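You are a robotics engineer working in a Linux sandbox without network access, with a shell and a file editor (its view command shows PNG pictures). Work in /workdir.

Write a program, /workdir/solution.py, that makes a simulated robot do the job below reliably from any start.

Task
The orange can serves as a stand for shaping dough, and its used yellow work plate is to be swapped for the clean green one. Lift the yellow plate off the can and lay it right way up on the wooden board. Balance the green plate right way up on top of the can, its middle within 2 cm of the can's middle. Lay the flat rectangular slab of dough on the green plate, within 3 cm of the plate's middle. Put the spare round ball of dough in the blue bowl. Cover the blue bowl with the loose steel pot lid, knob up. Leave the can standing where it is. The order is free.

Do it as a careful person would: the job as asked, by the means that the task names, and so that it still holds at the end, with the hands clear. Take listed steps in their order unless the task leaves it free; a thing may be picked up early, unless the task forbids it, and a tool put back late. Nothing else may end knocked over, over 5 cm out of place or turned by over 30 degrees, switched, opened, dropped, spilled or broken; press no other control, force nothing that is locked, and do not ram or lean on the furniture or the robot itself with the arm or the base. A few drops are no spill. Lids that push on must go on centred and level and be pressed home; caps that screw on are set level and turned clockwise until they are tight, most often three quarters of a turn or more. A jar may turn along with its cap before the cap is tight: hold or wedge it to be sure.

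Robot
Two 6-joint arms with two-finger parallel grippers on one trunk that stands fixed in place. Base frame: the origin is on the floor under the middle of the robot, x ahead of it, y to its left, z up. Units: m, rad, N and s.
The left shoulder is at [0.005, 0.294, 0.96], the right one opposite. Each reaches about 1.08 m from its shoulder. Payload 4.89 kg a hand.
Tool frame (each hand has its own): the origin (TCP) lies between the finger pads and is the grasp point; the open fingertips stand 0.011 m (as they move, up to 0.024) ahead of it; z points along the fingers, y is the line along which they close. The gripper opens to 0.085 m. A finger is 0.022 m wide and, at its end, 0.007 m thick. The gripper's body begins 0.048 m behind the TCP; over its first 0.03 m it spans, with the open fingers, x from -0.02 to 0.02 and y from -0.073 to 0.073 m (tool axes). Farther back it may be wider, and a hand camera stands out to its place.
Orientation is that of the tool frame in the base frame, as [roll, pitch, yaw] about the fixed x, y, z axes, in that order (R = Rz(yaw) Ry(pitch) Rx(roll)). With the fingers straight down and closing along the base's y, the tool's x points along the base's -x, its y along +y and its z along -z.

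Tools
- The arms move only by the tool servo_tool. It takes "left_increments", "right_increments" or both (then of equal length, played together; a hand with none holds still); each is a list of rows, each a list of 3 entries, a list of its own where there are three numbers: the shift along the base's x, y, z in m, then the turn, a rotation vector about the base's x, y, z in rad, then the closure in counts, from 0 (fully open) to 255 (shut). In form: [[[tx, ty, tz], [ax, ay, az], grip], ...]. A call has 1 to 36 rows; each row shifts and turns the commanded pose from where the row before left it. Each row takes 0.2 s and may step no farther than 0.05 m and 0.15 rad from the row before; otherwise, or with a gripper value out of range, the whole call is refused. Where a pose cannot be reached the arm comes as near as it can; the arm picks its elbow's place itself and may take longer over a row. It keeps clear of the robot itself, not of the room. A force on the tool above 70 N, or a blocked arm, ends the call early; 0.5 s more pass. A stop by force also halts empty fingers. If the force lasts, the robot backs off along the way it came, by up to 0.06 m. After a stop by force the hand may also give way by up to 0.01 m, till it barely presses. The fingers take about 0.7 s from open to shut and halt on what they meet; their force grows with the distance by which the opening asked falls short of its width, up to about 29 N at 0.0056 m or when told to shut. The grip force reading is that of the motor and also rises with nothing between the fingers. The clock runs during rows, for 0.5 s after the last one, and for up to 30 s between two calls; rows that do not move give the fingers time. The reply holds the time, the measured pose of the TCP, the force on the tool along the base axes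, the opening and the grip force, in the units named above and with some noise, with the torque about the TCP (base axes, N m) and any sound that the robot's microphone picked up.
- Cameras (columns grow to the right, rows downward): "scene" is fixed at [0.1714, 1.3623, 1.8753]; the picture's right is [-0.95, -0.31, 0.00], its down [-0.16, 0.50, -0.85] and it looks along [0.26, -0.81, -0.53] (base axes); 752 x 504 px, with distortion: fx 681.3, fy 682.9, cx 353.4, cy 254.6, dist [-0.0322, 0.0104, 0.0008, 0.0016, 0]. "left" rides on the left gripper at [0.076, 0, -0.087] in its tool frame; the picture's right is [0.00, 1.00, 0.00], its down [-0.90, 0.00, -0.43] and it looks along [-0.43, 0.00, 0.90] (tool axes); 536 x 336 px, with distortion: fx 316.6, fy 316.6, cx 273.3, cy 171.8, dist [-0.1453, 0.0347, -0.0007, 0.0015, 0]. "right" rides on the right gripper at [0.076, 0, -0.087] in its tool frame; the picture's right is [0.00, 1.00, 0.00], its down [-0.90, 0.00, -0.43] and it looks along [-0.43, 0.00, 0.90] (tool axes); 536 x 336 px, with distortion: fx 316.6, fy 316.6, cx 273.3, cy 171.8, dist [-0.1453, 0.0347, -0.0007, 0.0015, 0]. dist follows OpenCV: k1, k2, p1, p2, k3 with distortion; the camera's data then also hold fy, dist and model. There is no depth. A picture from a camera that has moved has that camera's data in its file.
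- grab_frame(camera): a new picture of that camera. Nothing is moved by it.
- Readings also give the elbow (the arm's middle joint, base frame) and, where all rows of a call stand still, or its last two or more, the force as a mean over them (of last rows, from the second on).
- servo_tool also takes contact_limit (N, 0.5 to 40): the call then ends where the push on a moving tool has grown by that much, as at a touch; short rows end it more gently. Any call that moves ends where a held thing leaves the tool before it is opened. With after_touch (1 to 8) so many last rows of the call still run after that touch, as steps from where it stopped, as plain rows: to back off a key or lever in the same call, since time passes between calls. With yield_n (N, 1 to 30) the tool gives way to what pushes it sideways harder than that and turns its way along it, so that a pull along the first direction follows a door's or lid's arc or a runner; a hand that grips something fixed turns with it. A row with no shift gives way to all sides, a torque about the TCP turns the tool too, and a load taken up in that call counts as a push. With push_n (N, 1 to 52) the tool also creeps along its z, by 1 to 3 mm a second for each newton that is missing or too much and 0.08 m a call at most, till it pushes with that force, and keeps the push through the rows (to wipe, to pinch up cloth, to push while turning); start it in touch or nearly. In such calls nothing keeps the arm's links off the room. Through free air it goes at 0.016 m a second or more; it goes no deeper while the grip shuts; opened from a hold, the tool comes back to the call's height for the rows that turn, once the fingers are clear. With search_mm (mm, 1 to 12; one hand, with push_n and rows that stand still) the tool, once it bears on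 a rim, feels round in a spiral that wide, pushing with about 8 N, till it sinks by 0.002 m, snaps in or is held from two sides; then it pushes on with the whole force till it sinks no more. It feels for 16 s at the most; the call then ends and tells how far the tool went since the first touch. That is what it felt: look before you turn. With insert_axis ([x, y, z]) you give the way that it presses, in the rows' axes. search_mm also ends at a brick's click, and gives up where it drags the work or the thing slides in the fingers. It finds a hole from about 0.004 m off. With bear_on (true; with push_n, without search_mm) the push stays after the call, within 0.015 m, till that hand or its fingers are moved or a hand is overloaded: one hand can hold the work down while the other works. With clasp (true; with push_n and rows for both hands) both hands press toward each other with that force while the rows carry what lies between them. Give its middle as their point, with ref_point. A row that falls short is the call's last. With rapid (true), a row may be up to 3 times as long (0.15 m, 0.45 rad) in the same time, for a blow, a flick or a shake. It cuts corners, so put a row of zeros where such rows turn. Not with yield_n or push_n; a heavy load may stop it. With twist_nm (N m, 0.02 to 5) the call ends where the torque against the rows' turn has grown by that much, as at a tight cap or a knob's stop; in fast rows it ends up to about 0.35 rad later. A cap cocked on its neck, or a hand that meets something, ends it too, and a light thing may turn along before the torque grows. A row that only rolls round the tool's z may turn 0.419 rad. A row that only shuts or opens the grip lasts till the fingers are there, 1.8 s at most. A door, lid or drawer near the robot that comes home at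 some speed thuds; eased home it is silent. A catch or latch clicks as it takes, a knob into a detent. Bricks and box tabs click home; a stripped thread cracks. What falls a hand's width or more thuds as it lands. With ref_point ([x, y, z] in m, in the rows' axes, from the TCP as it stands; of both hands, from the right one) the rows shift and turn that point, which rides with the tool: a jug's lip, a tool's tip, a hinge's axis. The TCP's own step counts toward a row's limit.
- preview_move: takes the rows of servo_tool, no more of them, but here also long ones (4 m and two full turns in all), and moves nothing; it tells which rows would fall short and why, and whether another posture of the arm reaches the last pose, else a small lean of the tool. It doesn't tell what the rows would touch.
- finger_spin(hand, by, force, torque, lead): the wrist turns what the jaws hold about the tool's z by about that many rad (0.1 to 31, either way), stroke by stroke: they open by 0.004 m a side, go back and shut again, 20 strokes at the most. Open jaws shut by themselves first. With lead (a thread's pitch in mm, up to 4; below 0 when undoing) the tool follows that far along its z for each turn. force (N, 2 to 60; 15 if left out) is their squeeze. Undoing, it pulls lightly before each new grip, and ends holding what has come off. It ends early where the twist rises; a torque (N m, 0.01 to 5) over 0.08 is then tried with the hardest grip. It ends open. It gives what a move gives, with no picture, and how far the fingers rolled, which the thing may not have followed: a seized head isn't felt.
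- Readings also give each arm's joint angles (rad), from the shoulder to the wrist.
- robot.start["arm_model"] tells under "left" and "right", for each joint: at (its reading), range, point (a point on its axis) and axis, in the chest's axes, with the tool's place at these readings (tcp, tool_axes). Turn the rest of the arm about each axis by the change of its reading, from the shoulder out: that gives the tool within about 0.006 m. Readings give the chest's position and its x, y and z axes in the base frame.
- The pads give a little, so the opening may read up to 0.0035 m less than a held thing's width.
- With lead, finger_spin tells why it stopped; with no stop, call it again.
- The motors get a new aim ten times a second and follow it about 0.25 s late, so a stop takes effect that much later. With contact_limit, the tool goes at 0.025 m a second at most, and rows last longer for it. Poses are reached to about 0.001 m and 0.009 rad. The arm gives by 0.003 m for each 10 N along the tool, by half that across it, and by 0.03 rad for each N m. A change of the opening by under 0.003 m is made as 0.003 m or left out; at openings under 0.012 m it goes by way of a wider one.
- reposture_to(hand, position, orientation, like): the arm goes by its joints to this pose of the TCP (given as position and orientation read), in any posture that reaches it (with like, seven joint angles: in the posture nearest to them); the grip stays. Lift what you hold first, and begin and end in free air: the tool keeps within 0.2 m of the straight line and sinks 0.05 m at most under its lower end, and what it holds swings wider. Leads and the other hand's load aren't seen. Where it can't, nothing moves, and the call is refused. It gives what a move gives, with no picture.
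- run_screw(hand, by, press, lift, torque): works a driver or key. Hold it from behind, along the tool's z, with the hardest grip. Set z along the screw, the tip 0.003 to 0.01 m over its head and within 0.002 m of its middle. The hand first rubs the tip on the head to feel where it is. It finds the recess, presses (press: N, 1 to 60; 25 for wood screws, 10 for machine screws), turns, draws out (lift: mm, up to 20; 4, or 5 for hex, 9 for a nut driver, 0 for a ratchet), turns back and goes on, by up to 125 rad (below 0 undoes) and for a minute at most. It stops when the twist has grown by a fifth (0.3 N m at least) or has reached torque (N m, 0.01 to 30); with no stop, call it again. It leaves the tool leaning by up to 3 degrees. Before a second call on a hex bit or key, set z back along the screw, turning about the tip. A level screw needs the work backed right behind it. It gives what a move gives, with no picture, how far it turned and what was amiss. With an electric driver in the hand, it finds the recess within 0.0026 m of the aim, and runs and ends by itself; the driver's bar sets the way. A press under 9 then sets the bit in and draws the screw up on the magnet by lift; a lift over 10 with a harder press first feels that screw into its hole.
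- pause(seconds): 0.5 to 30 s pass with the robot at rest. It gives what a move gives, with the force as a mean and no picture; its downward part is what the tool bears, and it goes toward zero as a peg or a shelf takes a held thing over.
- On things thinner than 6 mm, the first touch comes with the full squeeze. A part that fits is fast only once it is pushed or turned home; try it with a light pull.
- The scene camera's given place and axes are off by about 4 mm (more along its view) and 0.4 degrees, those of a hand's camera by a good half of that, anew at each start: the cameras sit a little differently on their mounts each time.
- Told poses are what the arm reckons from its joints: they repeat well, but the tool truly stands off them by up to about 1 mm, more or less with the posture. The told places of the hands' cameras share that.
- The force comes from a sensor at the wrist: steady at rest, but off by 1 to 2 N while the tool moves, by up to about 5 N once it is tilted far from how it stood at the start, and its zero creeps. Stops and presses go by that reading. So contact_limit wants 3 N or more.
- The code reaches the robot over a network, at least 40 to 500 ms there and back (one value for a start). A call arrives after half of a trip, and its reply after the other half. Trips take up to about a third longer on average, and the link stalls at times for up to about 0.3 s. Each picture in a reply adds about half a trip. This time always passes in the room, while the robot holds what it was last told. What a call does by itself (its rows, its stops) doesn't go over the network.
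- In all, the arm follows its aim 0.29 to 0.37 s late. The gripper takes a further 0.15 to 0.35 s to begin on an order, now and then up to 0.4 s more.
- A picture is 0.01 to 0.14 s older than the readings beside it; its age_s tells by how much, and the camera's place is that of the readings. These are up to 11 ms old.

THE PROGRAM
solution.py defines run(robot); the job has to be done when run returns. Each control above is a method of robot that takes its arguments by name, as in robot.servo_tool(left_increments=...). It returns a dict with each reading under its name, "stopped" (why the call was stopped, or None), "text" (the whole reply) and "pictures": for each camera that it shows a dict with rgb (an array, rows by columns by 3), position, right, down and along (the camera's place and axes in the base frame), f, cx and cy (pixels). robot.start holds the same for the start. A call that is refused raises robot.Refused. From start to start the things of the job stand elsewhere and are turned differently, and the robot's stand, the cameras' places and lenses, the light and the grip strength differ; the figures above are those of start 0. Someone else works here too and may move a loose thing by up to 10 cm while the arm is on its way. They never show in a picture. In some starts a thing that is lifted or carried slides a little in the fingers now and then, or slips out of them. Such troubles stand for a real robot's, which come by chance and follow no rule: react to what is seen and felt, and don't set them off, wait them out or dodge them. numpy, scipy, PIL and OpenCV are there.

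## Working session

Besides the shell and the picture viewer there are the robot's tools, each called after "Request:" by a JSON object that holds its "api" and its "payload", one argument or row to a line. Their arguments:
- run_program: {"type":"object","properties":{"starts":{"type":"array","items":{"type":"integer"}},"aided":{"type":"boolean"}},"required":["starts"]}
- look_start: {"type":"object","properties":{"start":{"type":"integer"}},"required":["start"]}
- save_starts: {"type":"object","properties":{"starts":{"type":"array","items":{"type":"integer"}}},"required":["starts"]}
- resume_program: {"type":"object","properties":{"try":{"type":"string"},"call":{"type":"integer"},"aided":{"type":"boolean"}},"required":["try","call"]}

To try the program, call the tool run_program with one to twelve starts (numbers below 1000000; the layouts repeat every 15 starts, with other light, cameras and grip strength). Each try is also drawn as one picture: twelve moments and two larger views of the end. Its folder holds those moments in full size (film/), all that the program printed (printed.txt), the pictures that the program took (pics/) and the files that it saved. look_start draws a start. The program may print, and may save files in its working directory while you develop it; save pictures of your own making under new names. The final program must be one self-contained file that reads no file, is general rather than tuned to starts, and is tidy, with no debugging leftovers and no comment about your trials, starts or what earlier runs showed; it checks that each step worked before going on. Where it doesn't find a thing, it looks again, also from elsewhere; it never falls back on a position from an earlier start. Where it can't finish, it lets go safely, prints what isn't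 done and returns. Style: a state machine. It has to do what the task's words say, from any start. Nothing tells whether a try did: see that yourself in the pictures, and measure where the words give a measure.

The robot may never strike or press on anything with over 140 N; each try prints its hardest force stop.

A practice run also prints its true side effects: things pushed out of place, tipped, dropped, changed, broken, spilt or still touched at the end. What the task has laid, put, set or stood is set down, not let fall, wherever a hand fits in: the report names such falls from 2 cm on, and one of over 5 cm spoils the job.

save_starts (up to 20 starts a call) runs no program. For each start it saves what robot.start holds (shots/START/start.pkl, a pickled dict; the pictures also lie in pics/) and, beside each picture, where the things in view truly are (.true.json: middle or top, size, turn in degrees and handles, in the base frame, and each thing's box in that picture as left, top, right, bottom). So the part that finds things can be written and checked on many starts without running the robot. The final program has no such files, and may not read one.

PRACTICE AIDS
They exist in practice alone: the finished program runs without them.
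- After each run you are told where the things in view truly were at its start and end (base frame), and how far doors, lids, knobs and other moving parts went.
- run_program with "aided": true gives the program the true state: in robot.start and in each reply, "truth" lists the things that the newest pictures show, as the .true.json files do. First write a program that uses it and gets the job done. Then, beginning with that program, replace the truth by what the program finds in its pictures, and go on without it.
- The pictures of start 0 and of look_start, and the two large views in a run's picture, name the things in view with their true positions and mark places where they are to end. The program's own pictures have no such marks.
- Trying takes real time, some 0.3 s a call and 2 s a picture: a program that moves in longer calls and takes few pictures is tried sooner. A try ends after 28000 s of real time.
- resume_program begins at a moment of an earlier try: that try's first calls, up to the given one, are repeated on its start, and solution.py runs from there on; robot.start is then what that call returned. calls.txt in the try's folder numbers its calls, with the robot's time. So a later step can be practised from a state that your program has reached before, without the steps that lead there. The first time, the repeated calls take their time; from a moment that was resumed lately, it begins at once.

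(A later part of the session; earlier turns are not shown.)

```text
truly, parts that move: oven function knob turns from 0 (shut) to 120 (open) degrees: 0 at the start, 0 to 0 on the way, 0 at the end; front right gas knob turns from 0 (shut) to 180 (open) degrees: 0 at the start, 0 to 0 on the way, 0 at the end; kettle whistle turns from 0 (shut) to 70 (open) degrees: -0 at the start, -0 to -0 on the way, -0 at the end; back right gas knob turns from 0 (shut) to 180 (open) degrees: 0 at the start, 0 to 0 on the way, 0 at the end; utensil unit top drawer slides from 0 (shut) to 430 (open) mm: 0 at the start, 0 to 0 on the way, 0 at the end; utensil unit second drawer slides from 0 (shut) to 430 (open) mm: 0 at the start, 0 to 0 on the way, 0 at the end
E lift ('ball', 'left') 157.5
    held ball true-expected [ 0.0007 -0.0007  0.0001] tilt 14 exp 0 w 0.0468 ff 4.0
STATE carry ('ball', 'left') 159.2
  travel left [ 0.6   -0.31   0.959] err [ 0.0001 -0.0002  0.001 ] legs [(30, 0.0157), (43, 0.0181), (5, 0.0153)] None
  place score 0.0012 p [ 0.5996 -0.3099  0.9344] z [-0.   -0.21 -0.98]
    held ball true-expected [ 0.0003 -0.0008  0.0004] tilt 30 exp 25 w 0.0468 ff 4.4
    held ball true-expected [ 0.0003 -0.0008  0.0004] tilt 30 exp 25 w 0.0468 ff 4.4
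STATE set_down ('ball', 'left') 167.2
  down err [ 0.0002 -0.0002 -0.0001] F [-0.3, 0.2, -0.2] w 0.0464 stopped in row 9 (left hand): the force on the tool changed by as much as was asked; the commanded pose now lies on the row's line, as far along as the tool got
    MOVED ball [ 0.593 -0.315  0.909] -> [ 0.593 -0.315  0.906] yaw -108.0 tilt 14
STATE choose ('ball', 'left') 174.6
STATE reach ('lid', 'right') 174.6
    rrt 29
  travel left [0.335 0.325 1.291] err [0.0003 0.0003 0.0001] legs [(187, 0.0287), (49, 0.0731)] None
  travel right [ 0.781 -0.067  1.071] err [0.0001 0.0006 0.0003] legs [(164, 0.0276)] None
    rrt 0
  travel right [ 0.787 -0.007  1.002] err [-0.0003 -0.0005  0.0004] legs [(145, 0.0197), (7, 0.0197)] None
  plan lid right score 0.0147 w 0.055 p [ 0.7933 -0.0094  0.9527] z [ 0.12 -0.04 -0.99] y [-0.34 -0.94  0.  ]
STATE grasp ('lid', 'right') 204.9
  at grasp err [0.0006 0.0001 0.0001] None
  closed w 0.0376 ff 41.8 F [0.0, 0.3, 1.3] None
STATE lift ('lid', 'right') 210.8
    held lid true-expected [-0.      0.0004  0.0002] tilt 0 exp 0 w 0.0376 ff 41.6
STATE carry ('lid', 'right') 212.6
    rrt 9
  travel right [ 0.599 -0.299  1.039] err [ 0.0004 -0.0009  0.0004] legs [(19, 0.0063), (6, 0.0182), (9, 0.0163), (9, 0.0127), (5, 0.0155), (21, 0.0194), (63, 0.0197), (12, 0.0157)] None
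  place score 0.0123 p [ 0.5987 -0.2987  1.0142] z [ 0.09 -0.09 -0.99]
    held lid true-expected [-0.0004  0.0007  0.0001] tilt 1 exp 0 w 0.0376 ff 41.5
    held lid true-expected [-0.0004  0.0007  0.0001] tilt 1 exp 0 w 0.0376 ff 41.5
STATE set_down ('lid', 'right') 229.3
  down err [ 0.0008 -0.0001  0.0001] F [0.5, 0.6, 1.6] w 0.0376 stopped in row 9 (right hand): the force on the tool changed by as much as was asked; the commanded pose now lies on the row's line, as far along as the tool got
STATE choose ('lid', 'right') 237.0
STATE finish ('lid', 'right') 237.0
  travel right [ 0.346 -0.221  1.266] err [ 0.      0.0003 -0.0006] legs [(96, 0.0194)] None

start 6: the program ran to its end; ended at 228 s after 101 calls; force stops 0; side effects: none; picture: runs/007_start6/film.png
truly, at the start (base frame, m): fruit plate middle [0.73, 0.03, 1.026], turned -90.0 degrees; wooden board middle [0.71, 0.25, 0.908], turned 0.0 degrees; bread plate middle [0.7, -0.2, 0.964], turned -90.0 degrees; peach can middle [0.73, 0.03, 0.957], turned -90.0 degrees; dough slab middle [0.694, -0.078, 0.909], turned 175.0 degrees; dough ball middle [0.907, -0.077, 0.917], turned -91.0 degrees; soup bowl middle [0.7, -0.2, 0.931], turned -90.0 degrees; pot lid middle [0.895, 0.09, 0.922], turned -90.0 degrees; silicone pot grip middle [0.5, -0.492, 1.051], turned -90.0 degrees; strainer middle [0.75, -0.373, 1.291], turned -90.0 degrees; silicone pot grip middle [0.5, -0.575, 1.051], turned -90.0 degrees
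truly, at the end (base frame, m): fruit plate middle [0.711, 0.251, 0.927], turned -76.0 degrees; wooden board middle [0.71, 0.25, 0.908], turned 0.0 degrees; bread plate middle [0.729, 0.03, 1.026], turned -53.0 degrees; peach can middle [0.73, 0.03, 0.957], turned -90.0 degrees; dough slab middle [0.73, 0.029, 1.033], turned -172.0 degrees; soup bowl middle [0.7, -0.2, 0.931], turned -90.0 degrees; pot lid middle [0.699, -0.201, 0.984], turned -97.0 degrees; oven function knob middle [0.541, -0.527, 1.18], turned to 0.0 degrees (shut 0.0, open 120.0); silicone pot grip middle [0.5, -0.492, 1.051], turned -90.0 degrees; strainer middle [0.75, -0.373, 1.291], turned -90.0 degrees
truly, parts that move: oven function knob turns from 0 (shut) to 120 (open) degrees: 0 at the start, 0 to 0 on the way, 0 at the end; front right gas knob turns from 0 (shut) to 180 (open) degrees: 0 at the start, 0 to 0 on the way, 0 at the end; kettle whistle turns from 0 (shut) to 70 (open) degrees: -0 at the start, -0 to -0 on the way, -0 at the end; back right gas knob turns from 0 (shut) to 180 (open) degrees: 0 at the start, 0 to 0 on the way, 0 at the end; utensil unit top drawer slides from 0 (shut) to 430 (open) mm: 0 at the start, 0 to 0 on the way, 0 at the end; utensil unit second drawer slides from 0 (shut) to 430 (open) mm: 0 at the start, 0 to 0 on the way, 0 at the end
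 squeeze 0.0465 0.0476 3.7 None
  closed w 0.0476 ff 3.7 F [0.0, 1.6, 1.8] None
STATE lift ('ball', 'left') 151.0
    held ball true-expected [-0.0012 -0.002  -0.0009] tilt 13 exp 0 w 0.0476 ff 3.4
STATE carry ('ball', 'left') 152.7
  travel left [ 0.7   -0.211  0.964] err [-0.0007 -0.0001 -0.0005] legs [(27, 0.0105), (48, 0.0215), (7, 0.0214)] None
  place score 0.0011 p [ 0.6996 -0.2107  0.9394] z [-0.   -0.13 -0.99]
    held ball true-expected [-0.0019  0.0001 -0.001 ] tilt 6 exp 15 w 0.0476 ff 3.1
    held ball true-expected [-0.0019  0.0001 -0.001 ] tilt 6 exp 15 w 0.0476 ff 3.1
STATE set_down ('ball', 'left') 161.5
  down err [ 0.0008  0.0003 -0.0053] F [0.0, 0.0, -0.3] w 0.0476 stopped in row 9 (left hand): the force on the tool changed by as much as was asked; the commanded pose now lies on the row's line, as far along as the tool got
    MOVED ball [ 0.701 -0.207  0.907] -> [ 0.697 -0.207  0.906] yaw -123.0 tilt 13
STATE choose ('ball', 'left') 169.1
STATE reach ('lid', 'left') 169.1
  travel left [0.846 0.103 1.074] err [-0.0005 -0.0003  0.0001] legs [(24, 0.0265), (51, 0.0229), (3, 0.0218)] None
    rrt 2
  travel left [0.879 0.118 0.994] err [ 0.      0.0006 -0.0008] legs [(6, 0.0192), (114, 0.0198), (28, 0.0182), (13, 0.0155), (4, 0.0156), (6, 0.0163)] None
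  plan lid left score 0.0128 w 0.055 p [0.8916 0.096  0.9509] z [ 0.25 -0.43 -0.87] y [0.87 0.5  0.  ]
STATE grasp ('lid', 'left') 191.6
  at grasp err [-0.0004 -0.0002  0.0008] None
  closed w 0.0374 ff 42.0 F [0.0, 1.4, 0.7] None
STATE lift ('lid', 'left') 197.7
    held lid true-expected [-0.0006 -0.0008 -0.0006] tilt 0 exp 0 w 0.0374 ff 42.1
STATE carry ('lid', 'left') 199.4
    rrt 0
  travel left [ 0.697 -0.194  1.037] err [-0.0005  0.      0.0005] legs [(15, 0.0034), (13, 0.0142), (6, 0.0174), (44, 0.0218), (32, 0.0222), (12, 0.0297)] None
  place score 0.0124 p [ 0.6974 -0.1936  1.0124] z [ 0.19 -0.46 -0.87]
    held lid true-expected [-0.0005 -0.     -0.001 ] tilt 0 exp 0 w 0.0374 ff 41.9
    held lid true-expected [-0.0005 -0.001  -0.001 ] tilt 0 exp 0 w 0.0374 ff 41.9
STATE set_down ('lid', 'left') 212.3
  down err [ 0.0002 -0.0008  0.0007] F [0.4, 1.1, 1.1] w 0.0374 stopped in row 9 (left hand): the force on the tool changed by as much as was asked; the commanded pose now lies on the row's line, as far along as the tool got
STATE choose ('lid', 'left') 219.6
STATE finish ('lid', 'left') 219.6
  travel left [0.353 0.34  1.29 ] err [0.0001 0.     0.0004] legs [(200, 0.0375)] None

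start 7: the program ran to its end; ended at 291 s after 125 calls; force stops 0; side effects: dough ball broken; picture: runs/007_start7/film.png
truly, at the start (base frame, m): fruit plate middle [0.73, -0.02, 1.026], turned -90.0 degrees; wooden board middle [0.71, 0.2, 0.908], turned 0.0 degrees; bread plate middle [0.7, -0.25, 0.964], turned -90.0 degrees; peach can middle [0.73, -0.02, 0.957], turned -90.0 degrees; dough slab middle [0.839, -0.173, 0.909], turned -92.0 degrees; dough ball middle [0.907, -0.127, 0.917], turned -91.0 degrees; soup bowl middle [0.7, -0.25, 0.931], turned -90.0 degrees; pot lid middle [0.895, 0.04, 0.922], turned -90.0 degrees; oven function knob middle [0.541, -0.577, 1.18], turned to 0.0 degrees (shut 0.0, open 120.0); strainer middle [0.75, -0.423, 1.291], turned -90.0 degrees; silicone pot grip middle [0.5, -0.542, 1.051], turned -90.0 degrees; silicone pot grip middle [0.5, -0.625, 1.051], turned -90.0 degrees; microwave door middle [0.478, -0.686, 1.391], turned to 0.0 degrees (shut 0.0, open 100.0)
truly, at the end (base frame, m): fruit plate middle [0.713, 0.196, 0.927], turned -77.0 degrees; wooden board middle [0.71, 0.2, 0.908], turned 0.0 degrees; bread plate middle [0.729, -0.019, 1.026], turned -52.0 degrees; peach can middle [0.73, -0.02, 0.957], turned -90.0 degrees; dough slab middle [0.729, -0.02, 1.033], turned -75.0 degrees; soup bowl middle [0.7, -0.25, 0.931], turned -90.0 degrees; pot lid middle [0.699, -0.246, 0.984], turned -102.0 degrees; silicone pot grip middle [0.5, -0.542, 1.051], turned -90.0 degrees; oven function knob middle [0.541, -0.577, 1.18], turned to 0.0 degrees (shut 0.0, open 120.0)
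truly, parts that move: oven function knob turns from 0 (shut) to 120 (open) degrees: 0 at the start, 0 to 0 on the way, 0 at the end; microwave door turns from 0 (shut) to 100 (open) degrees: 0 at the start, 0 to 0 on the way, 0 at the end; front right gas knob turns from 0 (shut) to 180 (open) degrees: 0 at the start, 0 to 0 on the way, 0 at the end; back right gas knob turns from 0 (shut) to 180 (open) degrees: 0 at the start, 0 to 0 on the way, 0 at the end; back middle gas knob turns from 0 (shut) to 180 (open) degrees: 0 at the start, 0 to 0 on the way, 0 at the end; utensil unit top drawer slides from 0 (shut) to 430 (open) mm: 0 at the start, 0 to 0 on the way, 0 at the end; utensil unit second drawer slides from 0 (shut) to 430 (open) mm: 0 at the start, 0 to 0 on the way, 0 at the end
0.0021 -0.0005] tilt 17 exp 0 w 0.0396 ff 1.6
STATE carry ('ball', 'right') 202.6
    rrt 0
  travel right [ 0.708 -0.256  0.959] err [-0.0006 -0.0007  0.0002] legs [(33, 0.017), (28, 0.0246), (32, 0.0177), (6, 0.0091)] None
  place score 0.0010 p [ 0.7081 -0.2557  0.9344] z [ 0.18 -0.1  -0.98]
    held ball true-expected [ 0.0007 -0.0025  0.0012] tilt 30 exp 14 w 0.0396 ff 2.0
    held ball true-expected [ 0.0007 -0.0015  0.0012] tilt 30 exp 14 w 0.0396 ff 2.0
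STATE set_down ('ball', 'right') 214.8
  down err [0.0006 0.0003 0.0017] F [0.0, 0.3, 0.1] w 0.04 stopped in row 8 (right hand): the force on the tool changed by as much as was asked; the commanded pose now lies on the row's line, as far along as the tool got
    MOVED ball [ 0.713 -0.26   0.909] -> [ 0.713 -0.263  0.906] yaw -60.0 tilt 13
STATE choose ('ball', 'right') 221.6
STATE reach ('lid', 'left') 221.6
  travel right [ 0.348 -0.216  1.279] err [0.0003 0.0001 0.    ] legs [(17, 0.0143), (131, 0.0207)] None
  travel left [0.836 0.044 1.071] err [ 0.0003 -0.0004  0.0001] legs [(191, 0.0197)] None
  travel left [0.879 0.068 0.994] err [-0.0006  0.0006 -0.0002] legs [(7, 0.0254), (169, 0.0227), (19, 0.0137), (4, 0.0169)] None
  plan lid left score 0.0128 w 0.055 p [0.8916 0.046  0.9509] z [ 0.25 -0.43 -0.87] y [-0.87 -0.5   0.  ]
STATE grasp ('lid', 'left') 254.8
  at grasp err [-0.0001  0.      0.0006] None
  closed w 0.0376 ff 26.3 F [-0.5, 0.8, 2.6] None
STATE lift ('lid', 'left') 260.0
    held lid true-expected [-0.     -0.      0.0004] tilt 0 exp 0 w 0.0376 ff 26.5
STATE carry ('lid', 'left') 261.7
    rrt 0
  travel left [ 0.698 -0.243  1.037] err [ 0.0001 -0.0001  0.0006] legs [(16, 0.0027), (12, 0.0132), (7, 0.0168), (44, 0.0224), (32, 0.0227), (12, 0.0297)] None
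  place score 0.0127 p [ 0.6982 -0.2433  1.0124] z [ 0.13 -0.48 -0.87]
    held lid true-expected [-0.0012  0.0032 -0.0031] tilt 4 exp 0 w 0.0372 ff 26.9
    held lid true-expected [-0.0012  0.0032 -0.0031] tilt 4 exp 0 w 0.0372 ff 26.9
STATE set_down ('lid', 'left') 274.1
  down err [ 0.0004 -0.0004  0.0049] F [-0.4, 0.0, -0.1] w 0.0376 stopped in row 8 (left hand): the force on the tool changed by as much as was asked; the commanded pose now lies on the row's line, as far along as the tool got
    MOVED lid [ 0.7   -0.25   0.966] -> [ 0.699 -0.246  0.962] yaw -102.0 tilt 0
STATE choose ('lid', 'left') 280.9
STATE finish ('lid', 'left') 280.9
  travel left [0.349 0.336 1.292] err [0.0006 0.0002 0.0007] legs [(207, 0.0272)] None

start 8: the program ran to its end; ended at 227 s after 105 calls; force stops 0; side effects: none; picture: runs/007_start8/film.png
truly, at the start (base frame, m): fruit plate middle [0.73, -0.02, 1.026], turned -90.0 degrees; wooden board middle [0.71, 0.2, 0.908], turned 0.0 degrees; bread plate middle [0.7, -0.25, 0.964], turned -90.0 degrees; peach can middle [0.73, -0.02, 0.957], turned -90.0 degrees; dough slab middle [0.861, -0.278, 0.909], turned 92.0 degrees; dough ball middle [0.907, -0.127, 0.917], turned -91.0 degrees; soup bowl middle [0.7, -0.25, 0.931], turned -90.0 degrees; pot lid middle [0.895, 0.04, 0.922], turned -90.0 degrees; strainer middle [0.75, -0.423, 1.291], turned -90.0 degrees; oven function knob middle [0.541, -0.578, 1.18], turned to 0.0 degrees (shut 0.0, open 120.0); silicone pot grip middle [0.5, -0.543, 1.051], turned -90.0 degrees; silicone pot grip middle [0.5, -0.626, 1.051], turned -90.0 degrees
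truly, at the end (base frame, m): fruit plate middle [0.71, 0.201, 0.927], turned -77.0 degrees; wooden board middle [0.71, 0.2, 0.908], turned 0.0 degrees; bread plate middle [0.729, -0.02, 1.026], turned -52.0 degrees; peach can middle [0.73, -0.02, 0.957], turned -90.0 degrees; dough slab middle [0.729, -0.021, 1.033], turned 113.0 degrees; soup bowl middle [0.7, -0.25, 0.931], turned -90.0 degrees; pot lid middle [0.701, -0.251, 0.984], turned -105.0 degrees; silicone pot grip middle [0.5, -0.543, 1.051], turned -90.0 degrees; oven function knob middle [0.541, -0.578, 1.18], turned to 0.0 degrees (shut 0.0, open 120.0)
truly, parts that move: oven function knob turns from 0 (shut) to 120 (open) degrees: 0 at the start, 0 to 0 on the way, 0 at the end; front right gas knob turns from 0 (shut) to 180 (open) degrees: 0 at the start, 0 to 0 on the way, 0 at the end; back right gas knob turns from 0 (shut) to 180 (open) degrees: 0 at the start, 0 to 0 on the way, 0 at the end; kettle whistle turns from 0 (shut) to 70 (open) degrees: -0 at the start, -0 to -0 on the way, -0 at the end; back middle gas knob turns from 0 (shut) to 180 (open) degrees: 0 at the start, 0 to 0 on the way, 0 at the end; utensil unit top drawer slides from 0 (shut) to 430 (open) mm: 0 at the start, 0 to 0 on the way, 0 at the end; utensil unit second drawer slides from 0 (shut) to 430 (open) mm: 0 at the start, 0 to 0 on the way, 0 at the end
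t ('ball', 'right') 142.5
    held ball true-expected [-0.0006 -0.0015 -0.0012] tilt 23 exp 0 w 0.0433 ff 3.1
STATE carry ('ball', 'right') 144.1
    rrt 0
  travel right [ 0.708 -0.256  0.959] err [0.0008 0.001  0.0002] legs [(34, 0.0167), (23, 0.0244), (32, 0.0176), (6, 0.0091)] None
  place score 0.0010 p [ 0.7081 -0.2557  0.9344] z [ 0.18 -0.1  -0.98]
    held ball true-expected [ 0.0013 -0.0022 -0.0008] tilt 36 exp 14 w 0.0433 ff 3.0
    held ball true-expected [ 0.0013 -0.0022 -0.0008] tilt 36 exp 14 w 0.0433 ff 3.0
STATE set_down ('ball', 'right') 154.7
  down err [ 0.0002 -0.0002  0.0039] F [0.0, -0.1, 0.0] w 0.0433 stopped in row 8 (right hand): the force on the tool changed by as much as was asked; the commanded pose now lies on the row's line, as far along as the tool got
    MOVED ball [ 0.712 -0.261  0.912] -> [ 0.712 -0.262  0.906] yaw -63.0 tilt 13
STATE choose ('ball', 'right') 160.7
STATE reach ('lid', 'left') 160.7
  travel right [ 0.348 -0.216  1.279] err [-0.0001 -0.0001  0.0003] legs [(13, 0.0129), (132, 0.0195)] None
  travel left [0.836 0.044 1.071] err [-0.0003 -0.0002  0.0007] legs [(191, 0.0196)] None
  travel left [0.879 0.068 0.994] err [ 0.0001  0.0002 -0.001 ] legs [(7, 0.0255), (169, 0.023), (19, 0.0137), (4, 0.0169)] None
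  plan lid left score 0.0128 w 0.055 p [0.8916 0.046  0.9509] z [ 0.25 -0.43 -0.87] y [-0.87 -0.5   0.  ]
STATE grasp ('lid', 'left') 192.9
  at grasp err [-0.0005 -0.0002  0.0009] None
  closed w 0.0377 ff 35.0 F [0.1, 1.2, 1.4] None
STATE lift ('lid', 'left') 197.6
    held lid true-expected [ 0.0004 -0.0008 -0.0004] tilt 0 exp 0 w 0.0377 ff 34.3
STATE carry ('lid', 'left') 199.1
    rrt 0
  travel left [ 0.698 -0.243  1.037] err [ 0.0003  0.0005 -0.0002] legs [(17, 0.0034), (10, 0.0138), (4, 0.0143), (6, 0.0173), (43, 0.022), (32, 0.0224), (12, 0.0297)] None
  place score 0.0127 p [ 0.6982 -0.2433  1.0124] z [ 0.13 -0.48 -0.87]
    held lid true-expected [ 0.0006 -0.0003 -0.0003] tilt 1 exp 0 w 0.0377 ff 35.3
    held lid true-expected [ 0.0006 -0.0003 -0.0003] tilt 1 exp 0 w 0.0377 ff 35.3
STATE set_down ('lid', 'left') 211.7
  down err [ 0.0004 -0.0011  0.0005] F [-0.5, -1.1, 0.2] w 0.0377 stopped in row 9 (left hand): the force on the tool changed by as much as was asked; the commanded pose now lies on the row's line, as far along as the tool got
STATE choose ('lid', 'left') 217.9
STATE finish ('lid', 'left') 217.9
  travel left [0.349 0.336 1.292] err [0.0001 0.0002 0.    ] legs [(207, 0.0297)] None

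start 9: the program ran to its end; ended at 284 s after 126 calls; force stops 0; side effects: dough ball broken; dough slab broken; picture: runs/007_start9/film.png
truly, at the start (base frame, m): fruit plate middle [0.68, -0.07, 1.026], turned -90.0 degrees; wooden board middle [0.66, 0.15, 0.908], turned 0.0 degrees; bread plate middle [0.65, -0.3, 0.964], turned -90.0 degrees; peach can middle [0.68, -0.07, 0.957], turned -90.0 degrees; dough slab middle [0.73, -0.175, 0.909], turned -1.0 degrees; dough ball middle [0.857, -0.177, 0.917], turned -91.0 degrees; soup bowl middle [0.65, -0.3, 0.931], turned -90.0 degrees; pot lid middle [0.845, -0.01, 0.922], turned -90.0 degrees; strainer middle [0.7, -0.473, 1.291], turned -90.0 degrees; oven function knob middle [0.491, -0.628, 1.18], turned to 0.0 degrees (shut 0.0, open 120.0); silicone pot grip middle [0.45, -0.592, 1.051], turned -90.0 degrees; silicone pot grip middle [0.45, -0.676, 1.051], turned -90.0 degrees; microwave door middle [0.428, -0.736, 1.391], turned to 0.0 degrees (shut 0.0, open 100.0)
truly, at the end (base frame, m): fruit plate middle [0.659, 0.15, 0.927], turned -56.0 degrees; wooden board middle [0.66, 0.15, 0.908], turned 0.0 degrees; bread plate middle [0.68, -0.07, 1.026], turned -66.0 degrees; peach can middle [0.68, -0.07, 0.957], turned -90.0 degrees; dough slab middle [0.68, -0.071, 1.033], turned 77.0 degrees; soup bowl middle [0.65, -0.3, 0.931], turned -90.0 degrees; pot lid middle [0.649, -0.3, 0.984], turned -107.0 degrees; strainer middle [0.7, -0.473, 1.291], turned -90.0 degrees; silicone pot grip middle [0.45, -0.592, 1.051], turned -90.0 degrees; oven function knob middle [0.491, -0.628, 1.18], turned to 0.0 degrees (shut 0.0, open 120.0)
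truly, parts that move: oven function knob turns from 0 (shut) to 120 (open) degrees: 0 at the start, 0 to 0 on the way, 0 at the end; microwave door turns from 0 (shut) to 100 (open) degrees: 0 at the start, 0 to 0 on the way, 0 at the end; front right gas knob turns from 0 (shut) to 180 (open) degrees: 0 at the start, 0 to 0 on the way, 0 at the end; kettle whistle turns from 0 (shut) to 70 (open) degrees: -0 at the start, -0 to -0 on the way, -0 at the end; back right gas knob turns from 0 (shut) to 180 (open) degrees: 0 at the start, 0 to 0 on the way, 0 at the end; utensil unit top drawer slides from 0 (shut) to 430 (open) mm: 0 at the start, 0 to 0 on the way, 0 at the end; utensil unit second drawer slides from 0 (shut) to 430 (open) mm: 0 at the start, 0 to 0 on the way, 0 at the end
d): the held thing left the tool; the commanded pose is now the measured one
STATE lift ('ball', 'right') 211.4
    held ball true-expected [-0.0007 -0.0008  0.0013] tilt 65 exp 0 w 0.0473 ff 2.0
STATE carry ('ball', 'right') 212.9
    rrt 0
  travel right [ 0.658 -0.306  0.959] err [ 0.0002 -0.0003  0.0004] legs [(44, 0.0202), (35, 0.015)] None
  place score 0.0010 p [ 0.6581 -0.3057  0.9344] z [ 0.18 -0.1  -0.98]
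    held ball true-expected [-0.0011 -0.001  -0.    ] tilt 70 exp 14 w 0.0473 ff 1.8
    held ball true-expected [-0.0011 -0.001  -0.    ] tilt 70 exp 14 w 0.0473 ff 1.8
STATE set_down ('ball', 'right') 220.4
  down err [-0.0002 -0.0003 -0.0021] F [0.5, 0.3, 0.9] w 0.0468 stopped in row 9 (right hand): the force on the tool changed by as much as was asked; the commanded pose now lies on the row's line, as far along as the tool got
    MOVED ball [ 0.664 -0.307  0.906] -> [ 0.659 -0.306  0.91 ] yaw -160.0 tilt 65
STATE choose ('ball', 'right') 226.6
STATE reach ('lid', 'right') 226.6
    rrt 0
  travel right [ 0.798 -0.05   1.07 ] err [0.0001 0.0003 0.0003] legs [(22, 0.0205), (24, 0.0239), (24, 0.0168)] None
  travel right [ 0.837 -0.007  1.002] err [-0.0004  0.0006 -0.0012] legs [(7, 0.0179), (174, 0.0197), (7, 0.0207)] None
  plan lid right score 0.0147 w 0.055 p [ 0.8433 -0.0094  0.9527] z [ 0.12 -0.04 -0.99] y [-0.34 -0.94  0.  ]
STATE grasp ('lid', 'right') 249.6
  at grasp err [ 0.0008 -0.0006  0.0005] None
  closed w 0.0379 ff 44.9 F [-1.1, -0.1, 3.2] None
STATE lift ('lid', 'right') 254.2
    held lid true-expected [-0.0007  0.0007  0.0006] tilt 0 exp 0 w 0.0379 ff 44.7
STATE carry ('lid', 'right') 255.7
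    rrt 9
  travel right [ 0.649 -0.299  1.039] err [0.0006 0.0003 0.0002] legs [(15, 0.0072), (15, 0.0164), (16, 0.0209), (9, 0.0149), (21, 0.02), (60, 0.0189), (12, 0.0173)] None
  place score 0.0123 p [ 0.6486 -0.2989  1.0142] z [ 0.1  -0.08 -0.99]
    held lid true-expected [-0.0007  0.0007 -0.0007] tilt 0 exp 0 w 0.0379 ff 45.0
    held lid true-expected [-0.0007  0.0007 -0.0007] tilt 0 exp 0 w 0.0379 ff 45.0
STATE set_down ('lid', 'right') 271.3
  down err [-0.0002  0.      0.0004] F [0.8, -0.6, 0.2] w 0.0379 stopped in row 9 (right hand): the force on the tool changed by as much as was asked; the commanded pose now lies on the row's line, as far along as the tool got
STATE choose ('lid', 'right') 277.3
STATE finish ('lid', 'right') 277.3
  travel right [ 0.349 -0.223  1.272] err [-0.0003 -0.0002  0.0003] legs [(112, 0.0211)] None

start 10: the program ran to its end; ended at 236 s after 103 calls; force stops 0; side effects: none; picture: runs/007_start10/film.png
truly, at the start (base frame, m): fruit plate middle [0.63, -0.02, 1.026], turned -90.0 degrees; wooden board middle [0.576, 0.246, 0.908], turned 177.0 degrees; bread plate middle [0.6, -0.25, 0.964], turned -90.0 degrees; peach can middle [0.63, -0.02, 0.957], turned -90.0 degrees; dough slab middle [0.735, -0.216, 0.909], turned -158.0 degrees; dough ball middle [0.807, -0.127, 0.917], turned -91.0 degrees; soup bowl middle [0.6, -0.25, 0.931], turned -90.0 degrees; pot lid middle [0.795, 0.04, 0.922], turned -90.0 degrees; strainer middle [0.65, -0.423, 1.291], turned -90.0 degrees; oven function knob middle [0.441, -0.578, 1.18], turned to 0.0 degrees (shut 0.0, open 120.0); silicone pot grip middle [0.4, -0.543, 1.051], turned -90.0 degrees; silicone pot grip middle [0.4, -0.626, 1.051], turned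 -90.0 degrees
truly, at the end (base frame, m): fruit plate middle [0.577, 0.245, 0.927], turned -72.0 degrees; wooden board middle [0.576, 0.246, 0.908], turned 177.0 degrees; bread plate middle [0.63, -0.019, 1.026], turned -67.0 degrees; peach can middle [0.63, -0.02, 0.957], turned -90.0 degrees; dough slab middle [0.63, -0.02, 1.033], turned -90.0 degrees; soup bowl middle [0.6, -0.249, 0.931], turned -90.0 degrees; pot lid middle [0.6, -0.249, 0.984], turned -120.0 degrees; strainer middle [0.65, -0.423, 1.291], turned -90.0 degrees; oven function knob middle [0.441, -0.578, 1.18], turned to 0.0 degrees (shut 0.0, open 120.0); silicone pot grip middle [0.4, -0.543, 1.051], turned -90.0 degrees
truly, parts that move: oven function knob turns from 0 (shut) to 120 (open) degrees: 0 at the start, 0 to 0 on the way, 0 at the end; utensil unit top drawer slides from 0 (shut) to 430 (open) mm: 0 at the start, 0 to 0 on the way, 0 at the end; front right gas knob turns from 0 (shut) to 180 (open) degrees: 0 at the start, 0 to 0 on the way, 0 at the end; back right gas knob turns from 0 (shut) to 180 (open) degrees: 0 at the start, 0 to 0 on the way, 0 at the end; utensil unit second drawer slides from 0 (shut) to 430 (open) mm: 0 at the start, 0 to 0 on the way, 0 at the end
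0.97] y [ 0.17 -0.98  0.  ]
STATE grasp ('ball', 'left') 150.7
  at grasp err [ 0.0003 -0.0002  0.0004] None
    squeeze 0.05 0.0508 2.4 None
    squeeze 0.0465 0.0475 3.7 None
  closed w 0.0475 ff 3.7 F [-0.1, -0.8, 0.3] None
STATE lift ('ball', 'left') 157.1
    held ball true-expected [-0.0002 -0.001  -0.0007] tilt 14 exp 0 w 0.0475 ff 3.9
STATE carry ('ball', 'left') 158.7
  travel left [ 0.6   -0.249  0.964] err [-0.0007 -0.0004  0.0015] legs [(31, 0.0172), (37, 0.0232), (5, 0.0271)] None
  place score 0.0020 p [ 0.6    -0.249   0.9395] z [-0.  0. -1.]
    held ball true-expected [-0.0004 -0.0016 -0.001 ] tilt 15 exp 15 w 0.0475 ff 4.1
    held ball true-expected [-0.0004 -0.0016 -0.001 ] tilt 15 exp 15 w 0.0475 ff 4.1
STATE set_down ('ball', 'left') 166.3
  down err [ 0.0005 -0.0005 -0.0071] F [0.2, -0.5, 0.9] w 0.0475 stopped in row 9 (left hand): the force on the tool changed by as much as was asked; the commanded pose now lies on the row's line, as far along as the tool got
STATE choose ('ball', 'left') 173.0
STATE reach ('lid', 'left') 173.0
  travel left [0.774 0.006 1.077] err [ 0.0004 -0.0002  0.0002] legs [(24, 0.0261), (33, 0.0243)] None
  travel left [0.788 0.044 1.002] err [ 0.0004  0.0005 -0.0002] legs [(163, 0.0142), (3, 0.0182)] None
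  plan lid left score 0.0147 w 0.055 p [0.7934 0.0409 0.9527] z [ 0.11 -0.07 -0.99] y [-0.5  -0.87  0.  ]
STATE grasp ('lid', 'left') 197.7
  at grasp err [-0.0001 -0.0005  0.0006] None
  closed w 0.0376 ff 26.4 F [-1.0, -1.9, 1.7] None
STATE lift ('lid', 'left') 202.9
    held lid true-expected [0.0002 0.0005 0.0002] tilt 0 exp 0 w 0.0376 ff 26.9
STATE carry ('lid', 'left') 204.4
    rrt 10
  travel left [ 0.599 -0.247  1.039] err [-0.0005  0.      0.001 ] legs [(19, 0.0115), (10, 0.012), (8, 0.0119), (65, 0.0191), (31, 0.0241)] None
  place score 0.0128 p [ 0.5991 -0.2474  1.0142] z [ 0.07 -0.11 -0.99]
    held lid true-expected [-0.0004 -0.0001 -0.0005] tilt 0 exp 0 w 0.0376 ff 26.3
    held lid true-expected [ 0.0006 -0.0001 -0.0005] tilt 0 exp 0 w 0.0376 ff 26.3
STATE set_down ('lid', 'left') 217.6
  down err [ 0.0009 -0.0001  0.0001] F [-0.4, 0.4, 1.4] w 0.0376 stopped in row 9 (left hand): the force on the tool changed by as much as was asked; the commanded pose now lies on the row's line, as far along as the tool got
STATE choose ('lid', 'left') 224.2
STATE finish ('lid', 'left') 224.2
    rrt 29
  travel left [0.339 0.328 1.288] err [-0.0003 -0.0011  0.0003] legs [(168, 0.0395), (48, 0.0769)] None

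start 11: the program ran to its end; ended at 332 s after 125 calls; force stops 0; side effects: none; picture: runs/007_start11/film.png
truly, at the start (base frame, m): fruit plate middle [0.68, 0.03, 1.026], turned -90.0 degrees; wooden board middle [0.579, 0.252, 0.908], turned 85.0 degrees; bread plate middle [0.65, -0.2, 0.964], turned -90.0 degrees; peach can middle [0.68, 0.03, 0.957], turned -90.0 degrees; dough slab middle [0.758, -0.073, 0.909], turned -97.0 degrees; dough ball middle [0.857, -0.077, 0.917], turned -91.0 degrees; soup bowl middle [0.65, -0.2, 0.931], turned -90.0 degrees; pot lid middle [0.845, 0.09, 0.922], turned -90.0 degrees; silicone pot grip middle [0.45, -0.493, 1.051], turned -90.0 degrees; strainer middle [0.7, -0.373, 1.291], turned -90.0 degrees; silicone pot grip middle [0.45, -0.576, 1.051], turned -90.0 degrees
truly, at the end (base frame, m): fruit plate middle [0.579, 0.251, 0.927], turned -80.0 degrees; wooden board middle [0.579, 0.252, 0.908], turned 85.0 degrees; bread plate middle [0.679, 0.031, 1.026], turned -86.0 degrees; peach can middle [0.68, 0.03, 0.957], turned -90.0 degrees; dough slab middle [0.679, 0.032, 1.033], turned -100.0 degrees; soup bowl middle [0.649, -0.2, 0.931], turned -90.0 degrees; pot lid middle [0.649, -0.199, 0.984], turned -120.0 degrees; oven function knob middle [0.491, -0.528, 1.18], turned to 0.0 degrees (shut 0.0, open 120.0); silicone pot grip middle [0.45, -0.493, 1.051], turned -90.0 degrees; strainer middle [0.7, -0.373, 1.291], turned -90.0 degrees; silicone pot grip middle [0.45, -0.576, 1.051], turned -90.0 degrees
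truly, parts that move: oven function knob turns from 0 (shut) to 120 (open) degrees: 0 at the start, 0 to 0 on the way, 0 at the end; utensil unit top drawer slides from 0 (shut) to 430 (open) mm: 0 at the start, 0 to 0 on the way, 0 at the end; front right gas knob turns from 0 (shut) to 180 (open) degrees: 0 at the start, 0 to 0 on the way, 0 at the end; microwave door turns from 0 (shut) to 100 (open) degrees: 0 at the start, 0 to 0 on the way, 0 at the end; oven door turns from 0 (shut) to 88 (open) degrees: -0 at the start, -0 to -0 on the way, -0 at the end; utensil unit second drawer slides from 0 (shut) to 430 (open) mm: 0 at the start, 0 to 0 on the way, 0 at the end
-1.  0.]
STATE grasp ('ball', 'left') 234.5
  at grasp err [-0.0005  0.0001 -0.0002] None
    squeeze 0.05 0.0508 2.5 None
    squeeze 0.0465 0.0487 4.6 None
  closed w 0.0487 ff 4.6 F [0.6, -1.1, 2.6] None
STATE lift ('ball', 'left') 243.7
    held ball true-expected [ 0.0002  0.0008 -0.0006] tilt 13 exp 0 w 0.0487 ff 4.2
STATE carry ('ball', 'left') 245.6
  travel left [ 0.649 -0.2    0.964] err [ 0.0001  0.0001 -0.0004] legs [(43, 0.0171), (15, 0.0266)] None
  place score 0.0020 p [ 0.649  -0.2     0.9395] z [-0.  0. -1.]
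    held ball true-expected [-0.0001 -0.0001 -0.0011] tilt 11 exp 15 w 0.0483 ff 3.7
    held ball true-expected [-0.0001 -0.0001 -0.0011] tilt 11 exp 15 w 0.0483 ff 3.7
STATE set_down ('ball', 'left') 252.6
  down err [-0.0002  0.0001 -0.0065] F [0.2, -0.4, -0.6] w 0.0483 stopped in row 9 (left hand): the force on the tool changed by as much as was asked; the commanded pose now lies on the row's line, as far along as the tool got
STATE choose ('ball', 'left') 261.7
STATE reach ('lid', 'left') 261.7
  travel left [0.818 0.068 1.078] err [ 0.0004 -0.001   0.0006] legs [(23, 0.0268), (38, 0.0241)] None
  travel left [0.838 0.094 1.002] err [-0.0005  0.0022  0.0005] legs [(168, 0.0185), (13, 0.0196)] None
  plan lid left score 0.0147 w 0.055 p [0.8434 0.0909 0.9527] z [ 0.11 -0.07 -0.99] y [-0.5  -0.87  0.  ]
STATE grasp ('lid', 'left') 285.6
  at grasp err [ 0.0007 -0.0004 -0.0005] None
  closed w 0.0376 ff 20.0 F [-0.3, 0.2, 0.6] None
STATE lift ('lid', 'left') 292.4
    held lid true-expected [-0.0013  0.0001  0.0011] tilt 0 exp 0 w 0.0376 ff 19.9
STATE carry ('lid', 'left') 294.2
    rrt 15
  travel left [ 0.649 -0.198  1.039] err [ 0.      0.0002 -0.0009] legs [(18, 0.0111), (10, 0.0122), (4, 0.0116), (5, 0.0129), (19, 0.0185), (73, 0.0195), (13, 0.0297)] None
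  place score 0.0128 p [ 0.6491 -0.1984  1.0142] z [ 0.07 -0.11 -0.99]
    held lid true-expected [-0.001   0.0007  0.0004] tilt 0 exp 0 w 0.0376 ff 19.4
    held lid true-expected [-0.001   0.0007  0.0004] tilt 0 exp 0 w 0.0376 ff 19.4
STATE set_down ('lid', 'left') 310.2
  down err [ 0.0004 -0.0001 -0.0007] F [0.7, -0.2, -0.1] w 0.0376 stopped in row 9 (left hand): the force on the tool changed by as much as was asked; the commanded pose now lies on the row's line, as far along as the tool got
STATE choose ('lid', 'left') 318.1
STATE finish ('lid', 'left') 318.1
    rrt 29
  travel left [0.348 0.336 1.287] err [-0.0005 -0.0001  0.0006] legs [(168, 0.0381), (46, 0.0715)] None

start 12: the program ran to its end; ended at 214 s after 101 calls; force stops 0; side effects: none; picture: runs/007_start12/film.png
truly, at the start (base frame, m): fruit plate middle [0.58, 0.08, 1.026], turned -90.0 degrees; wooden board middle [0.505, 0.281, 0.908], turned -174.0 degrees; bread plate middle [0.55, -0.15, 0.964], turned -90.0 degrees; peach can middle [0.58, 0.08, 0.957], turned -90.0 degrees; dough slab middle [0.662, -0.277, 0.909], turned 79.0 degrees; dough ball middle [0.757, -0.027, 0.917], turned -91.0 degrees; soup bowl middle [0.55, -0.15, 0.931], turned -90.0 degrees; pot lid middle [0.745, 0.14, 0.922], turned -90.0 degrees; strainer middle [0.6, -0.323, 1.291], turned -90.0 degrees; silicone pot grip middle [0.35, -0.442, 1.051], turned -90.0 degrees; silicone pot grip middle [0.35, -0.525, 1.051], turned -90.0 degrees; microwave door middle [0.328, -0.586, 1.391], turned to 0.0 degrees (shut 0.0, open 100.0)
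truly, at the end (base frame, m): fruit plate middle [0.505, 0.28, 0.927], turned -50.0 degrees; wooden board middle [0.505, 0.281, 0.908], turned -174.0 degrees; bread plate middle [0.58, 0.078, 1.026], turned -58.0 degrees; peach can middle [0.58, 0.08, 0.957], turned -90.0 degrees; dough slab middle [0.579, 0.077, 1.033], turned 45.0 degrees; soup bowl middle [0.55, -0.15, 0.931], turned -90.0 degrees; pot lid middle [0.55, -0.15, 0.984], turned -123.0 degrees; strainer middle [0.6, -0.323, 1.291], turned -90.0 degrees; oven function knob middle [0.391, -0.477, 1.18], turned to 0.0 degrees (shut 0.0, open 120.0); silicone pot grip middle [0.35, -0.442, 1.051], turned -90.0 degrees; silicone pot grip middle [0.35, -0.525, 1.051], turned -90.0 degrees; microwave door middle [0.328, -0.586, 1.391], turned to 0.0 degrees (shut 0.0, open 100.0)
truly, parts that move: microwave door turns from 0 (shut) to 100 (open) degrees: 0 at the start, 0 to 0 on the way, 0 at the end; oven function knob turns from 0 (shut) to 120 (open) degrees: 0 at the start, 0 to 0 on the way, 0 at the end; front right gas knob turns from 0 (shut) to 180 (open) degrees: 0 at the start, 0 to 0 on the way, 0 at the end; utensil unit top drawer slides from 0 (shut) to 430 (open) mm: 0 at the start, 0 to 0 on the way, 0 at the end; utensil unit second drawer slides from 0 (shut) to 430 (open) mm: 0 at the start, 0 to 0 on the way, 0 at the end
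ne
    squeeze 0.05 0.0508 1.6 stopped in row 1 (left hand): the held thing left the tool; the commanded pose is now the measured one
    squeeze 0.0465 0.0476 3.4 None
  closed w 0.0476 ff 3.4 F [-0.5, -0.3, 0.5] None
STATE lift ('ball', 'left') 152.4
    held ball true-expected [ 0.     -0.0015 -0.0016] tilt 14 exp 0 w 0.0476 ff 3.1
STATE carry ('ball', 'left') 154.0
  travel left [ 0.55  -0.15   0.964] err [-0.0004 -0.0002 -0.0009] legs [(45, 0.0181), (15, 0.0271)] None
  place score 0.0020 p [ 0.55   -0.15    0.9395] z [ 0.  0. -1.]
    held ball true-expected [ 0.0004 -0.0008 -0.0006] tilt 12 exp 8 w 0.0476 ff 3.4
    held ball true-expected [ 0.0004 -0.0008 -0.0006] tilt 12 exp 8 w 0.0476 ff 3.4
STATE set_down ('ball', 'left') 161.4
  down err [-0.0002  0.     -0.0066] F [-0.2, 0.0, 0.5] w 0.0476 stopped in row 9 (left hand): the force on the tool changed by as much as was asked; the commanded pose now lies on the row's line, as far along as the tool got
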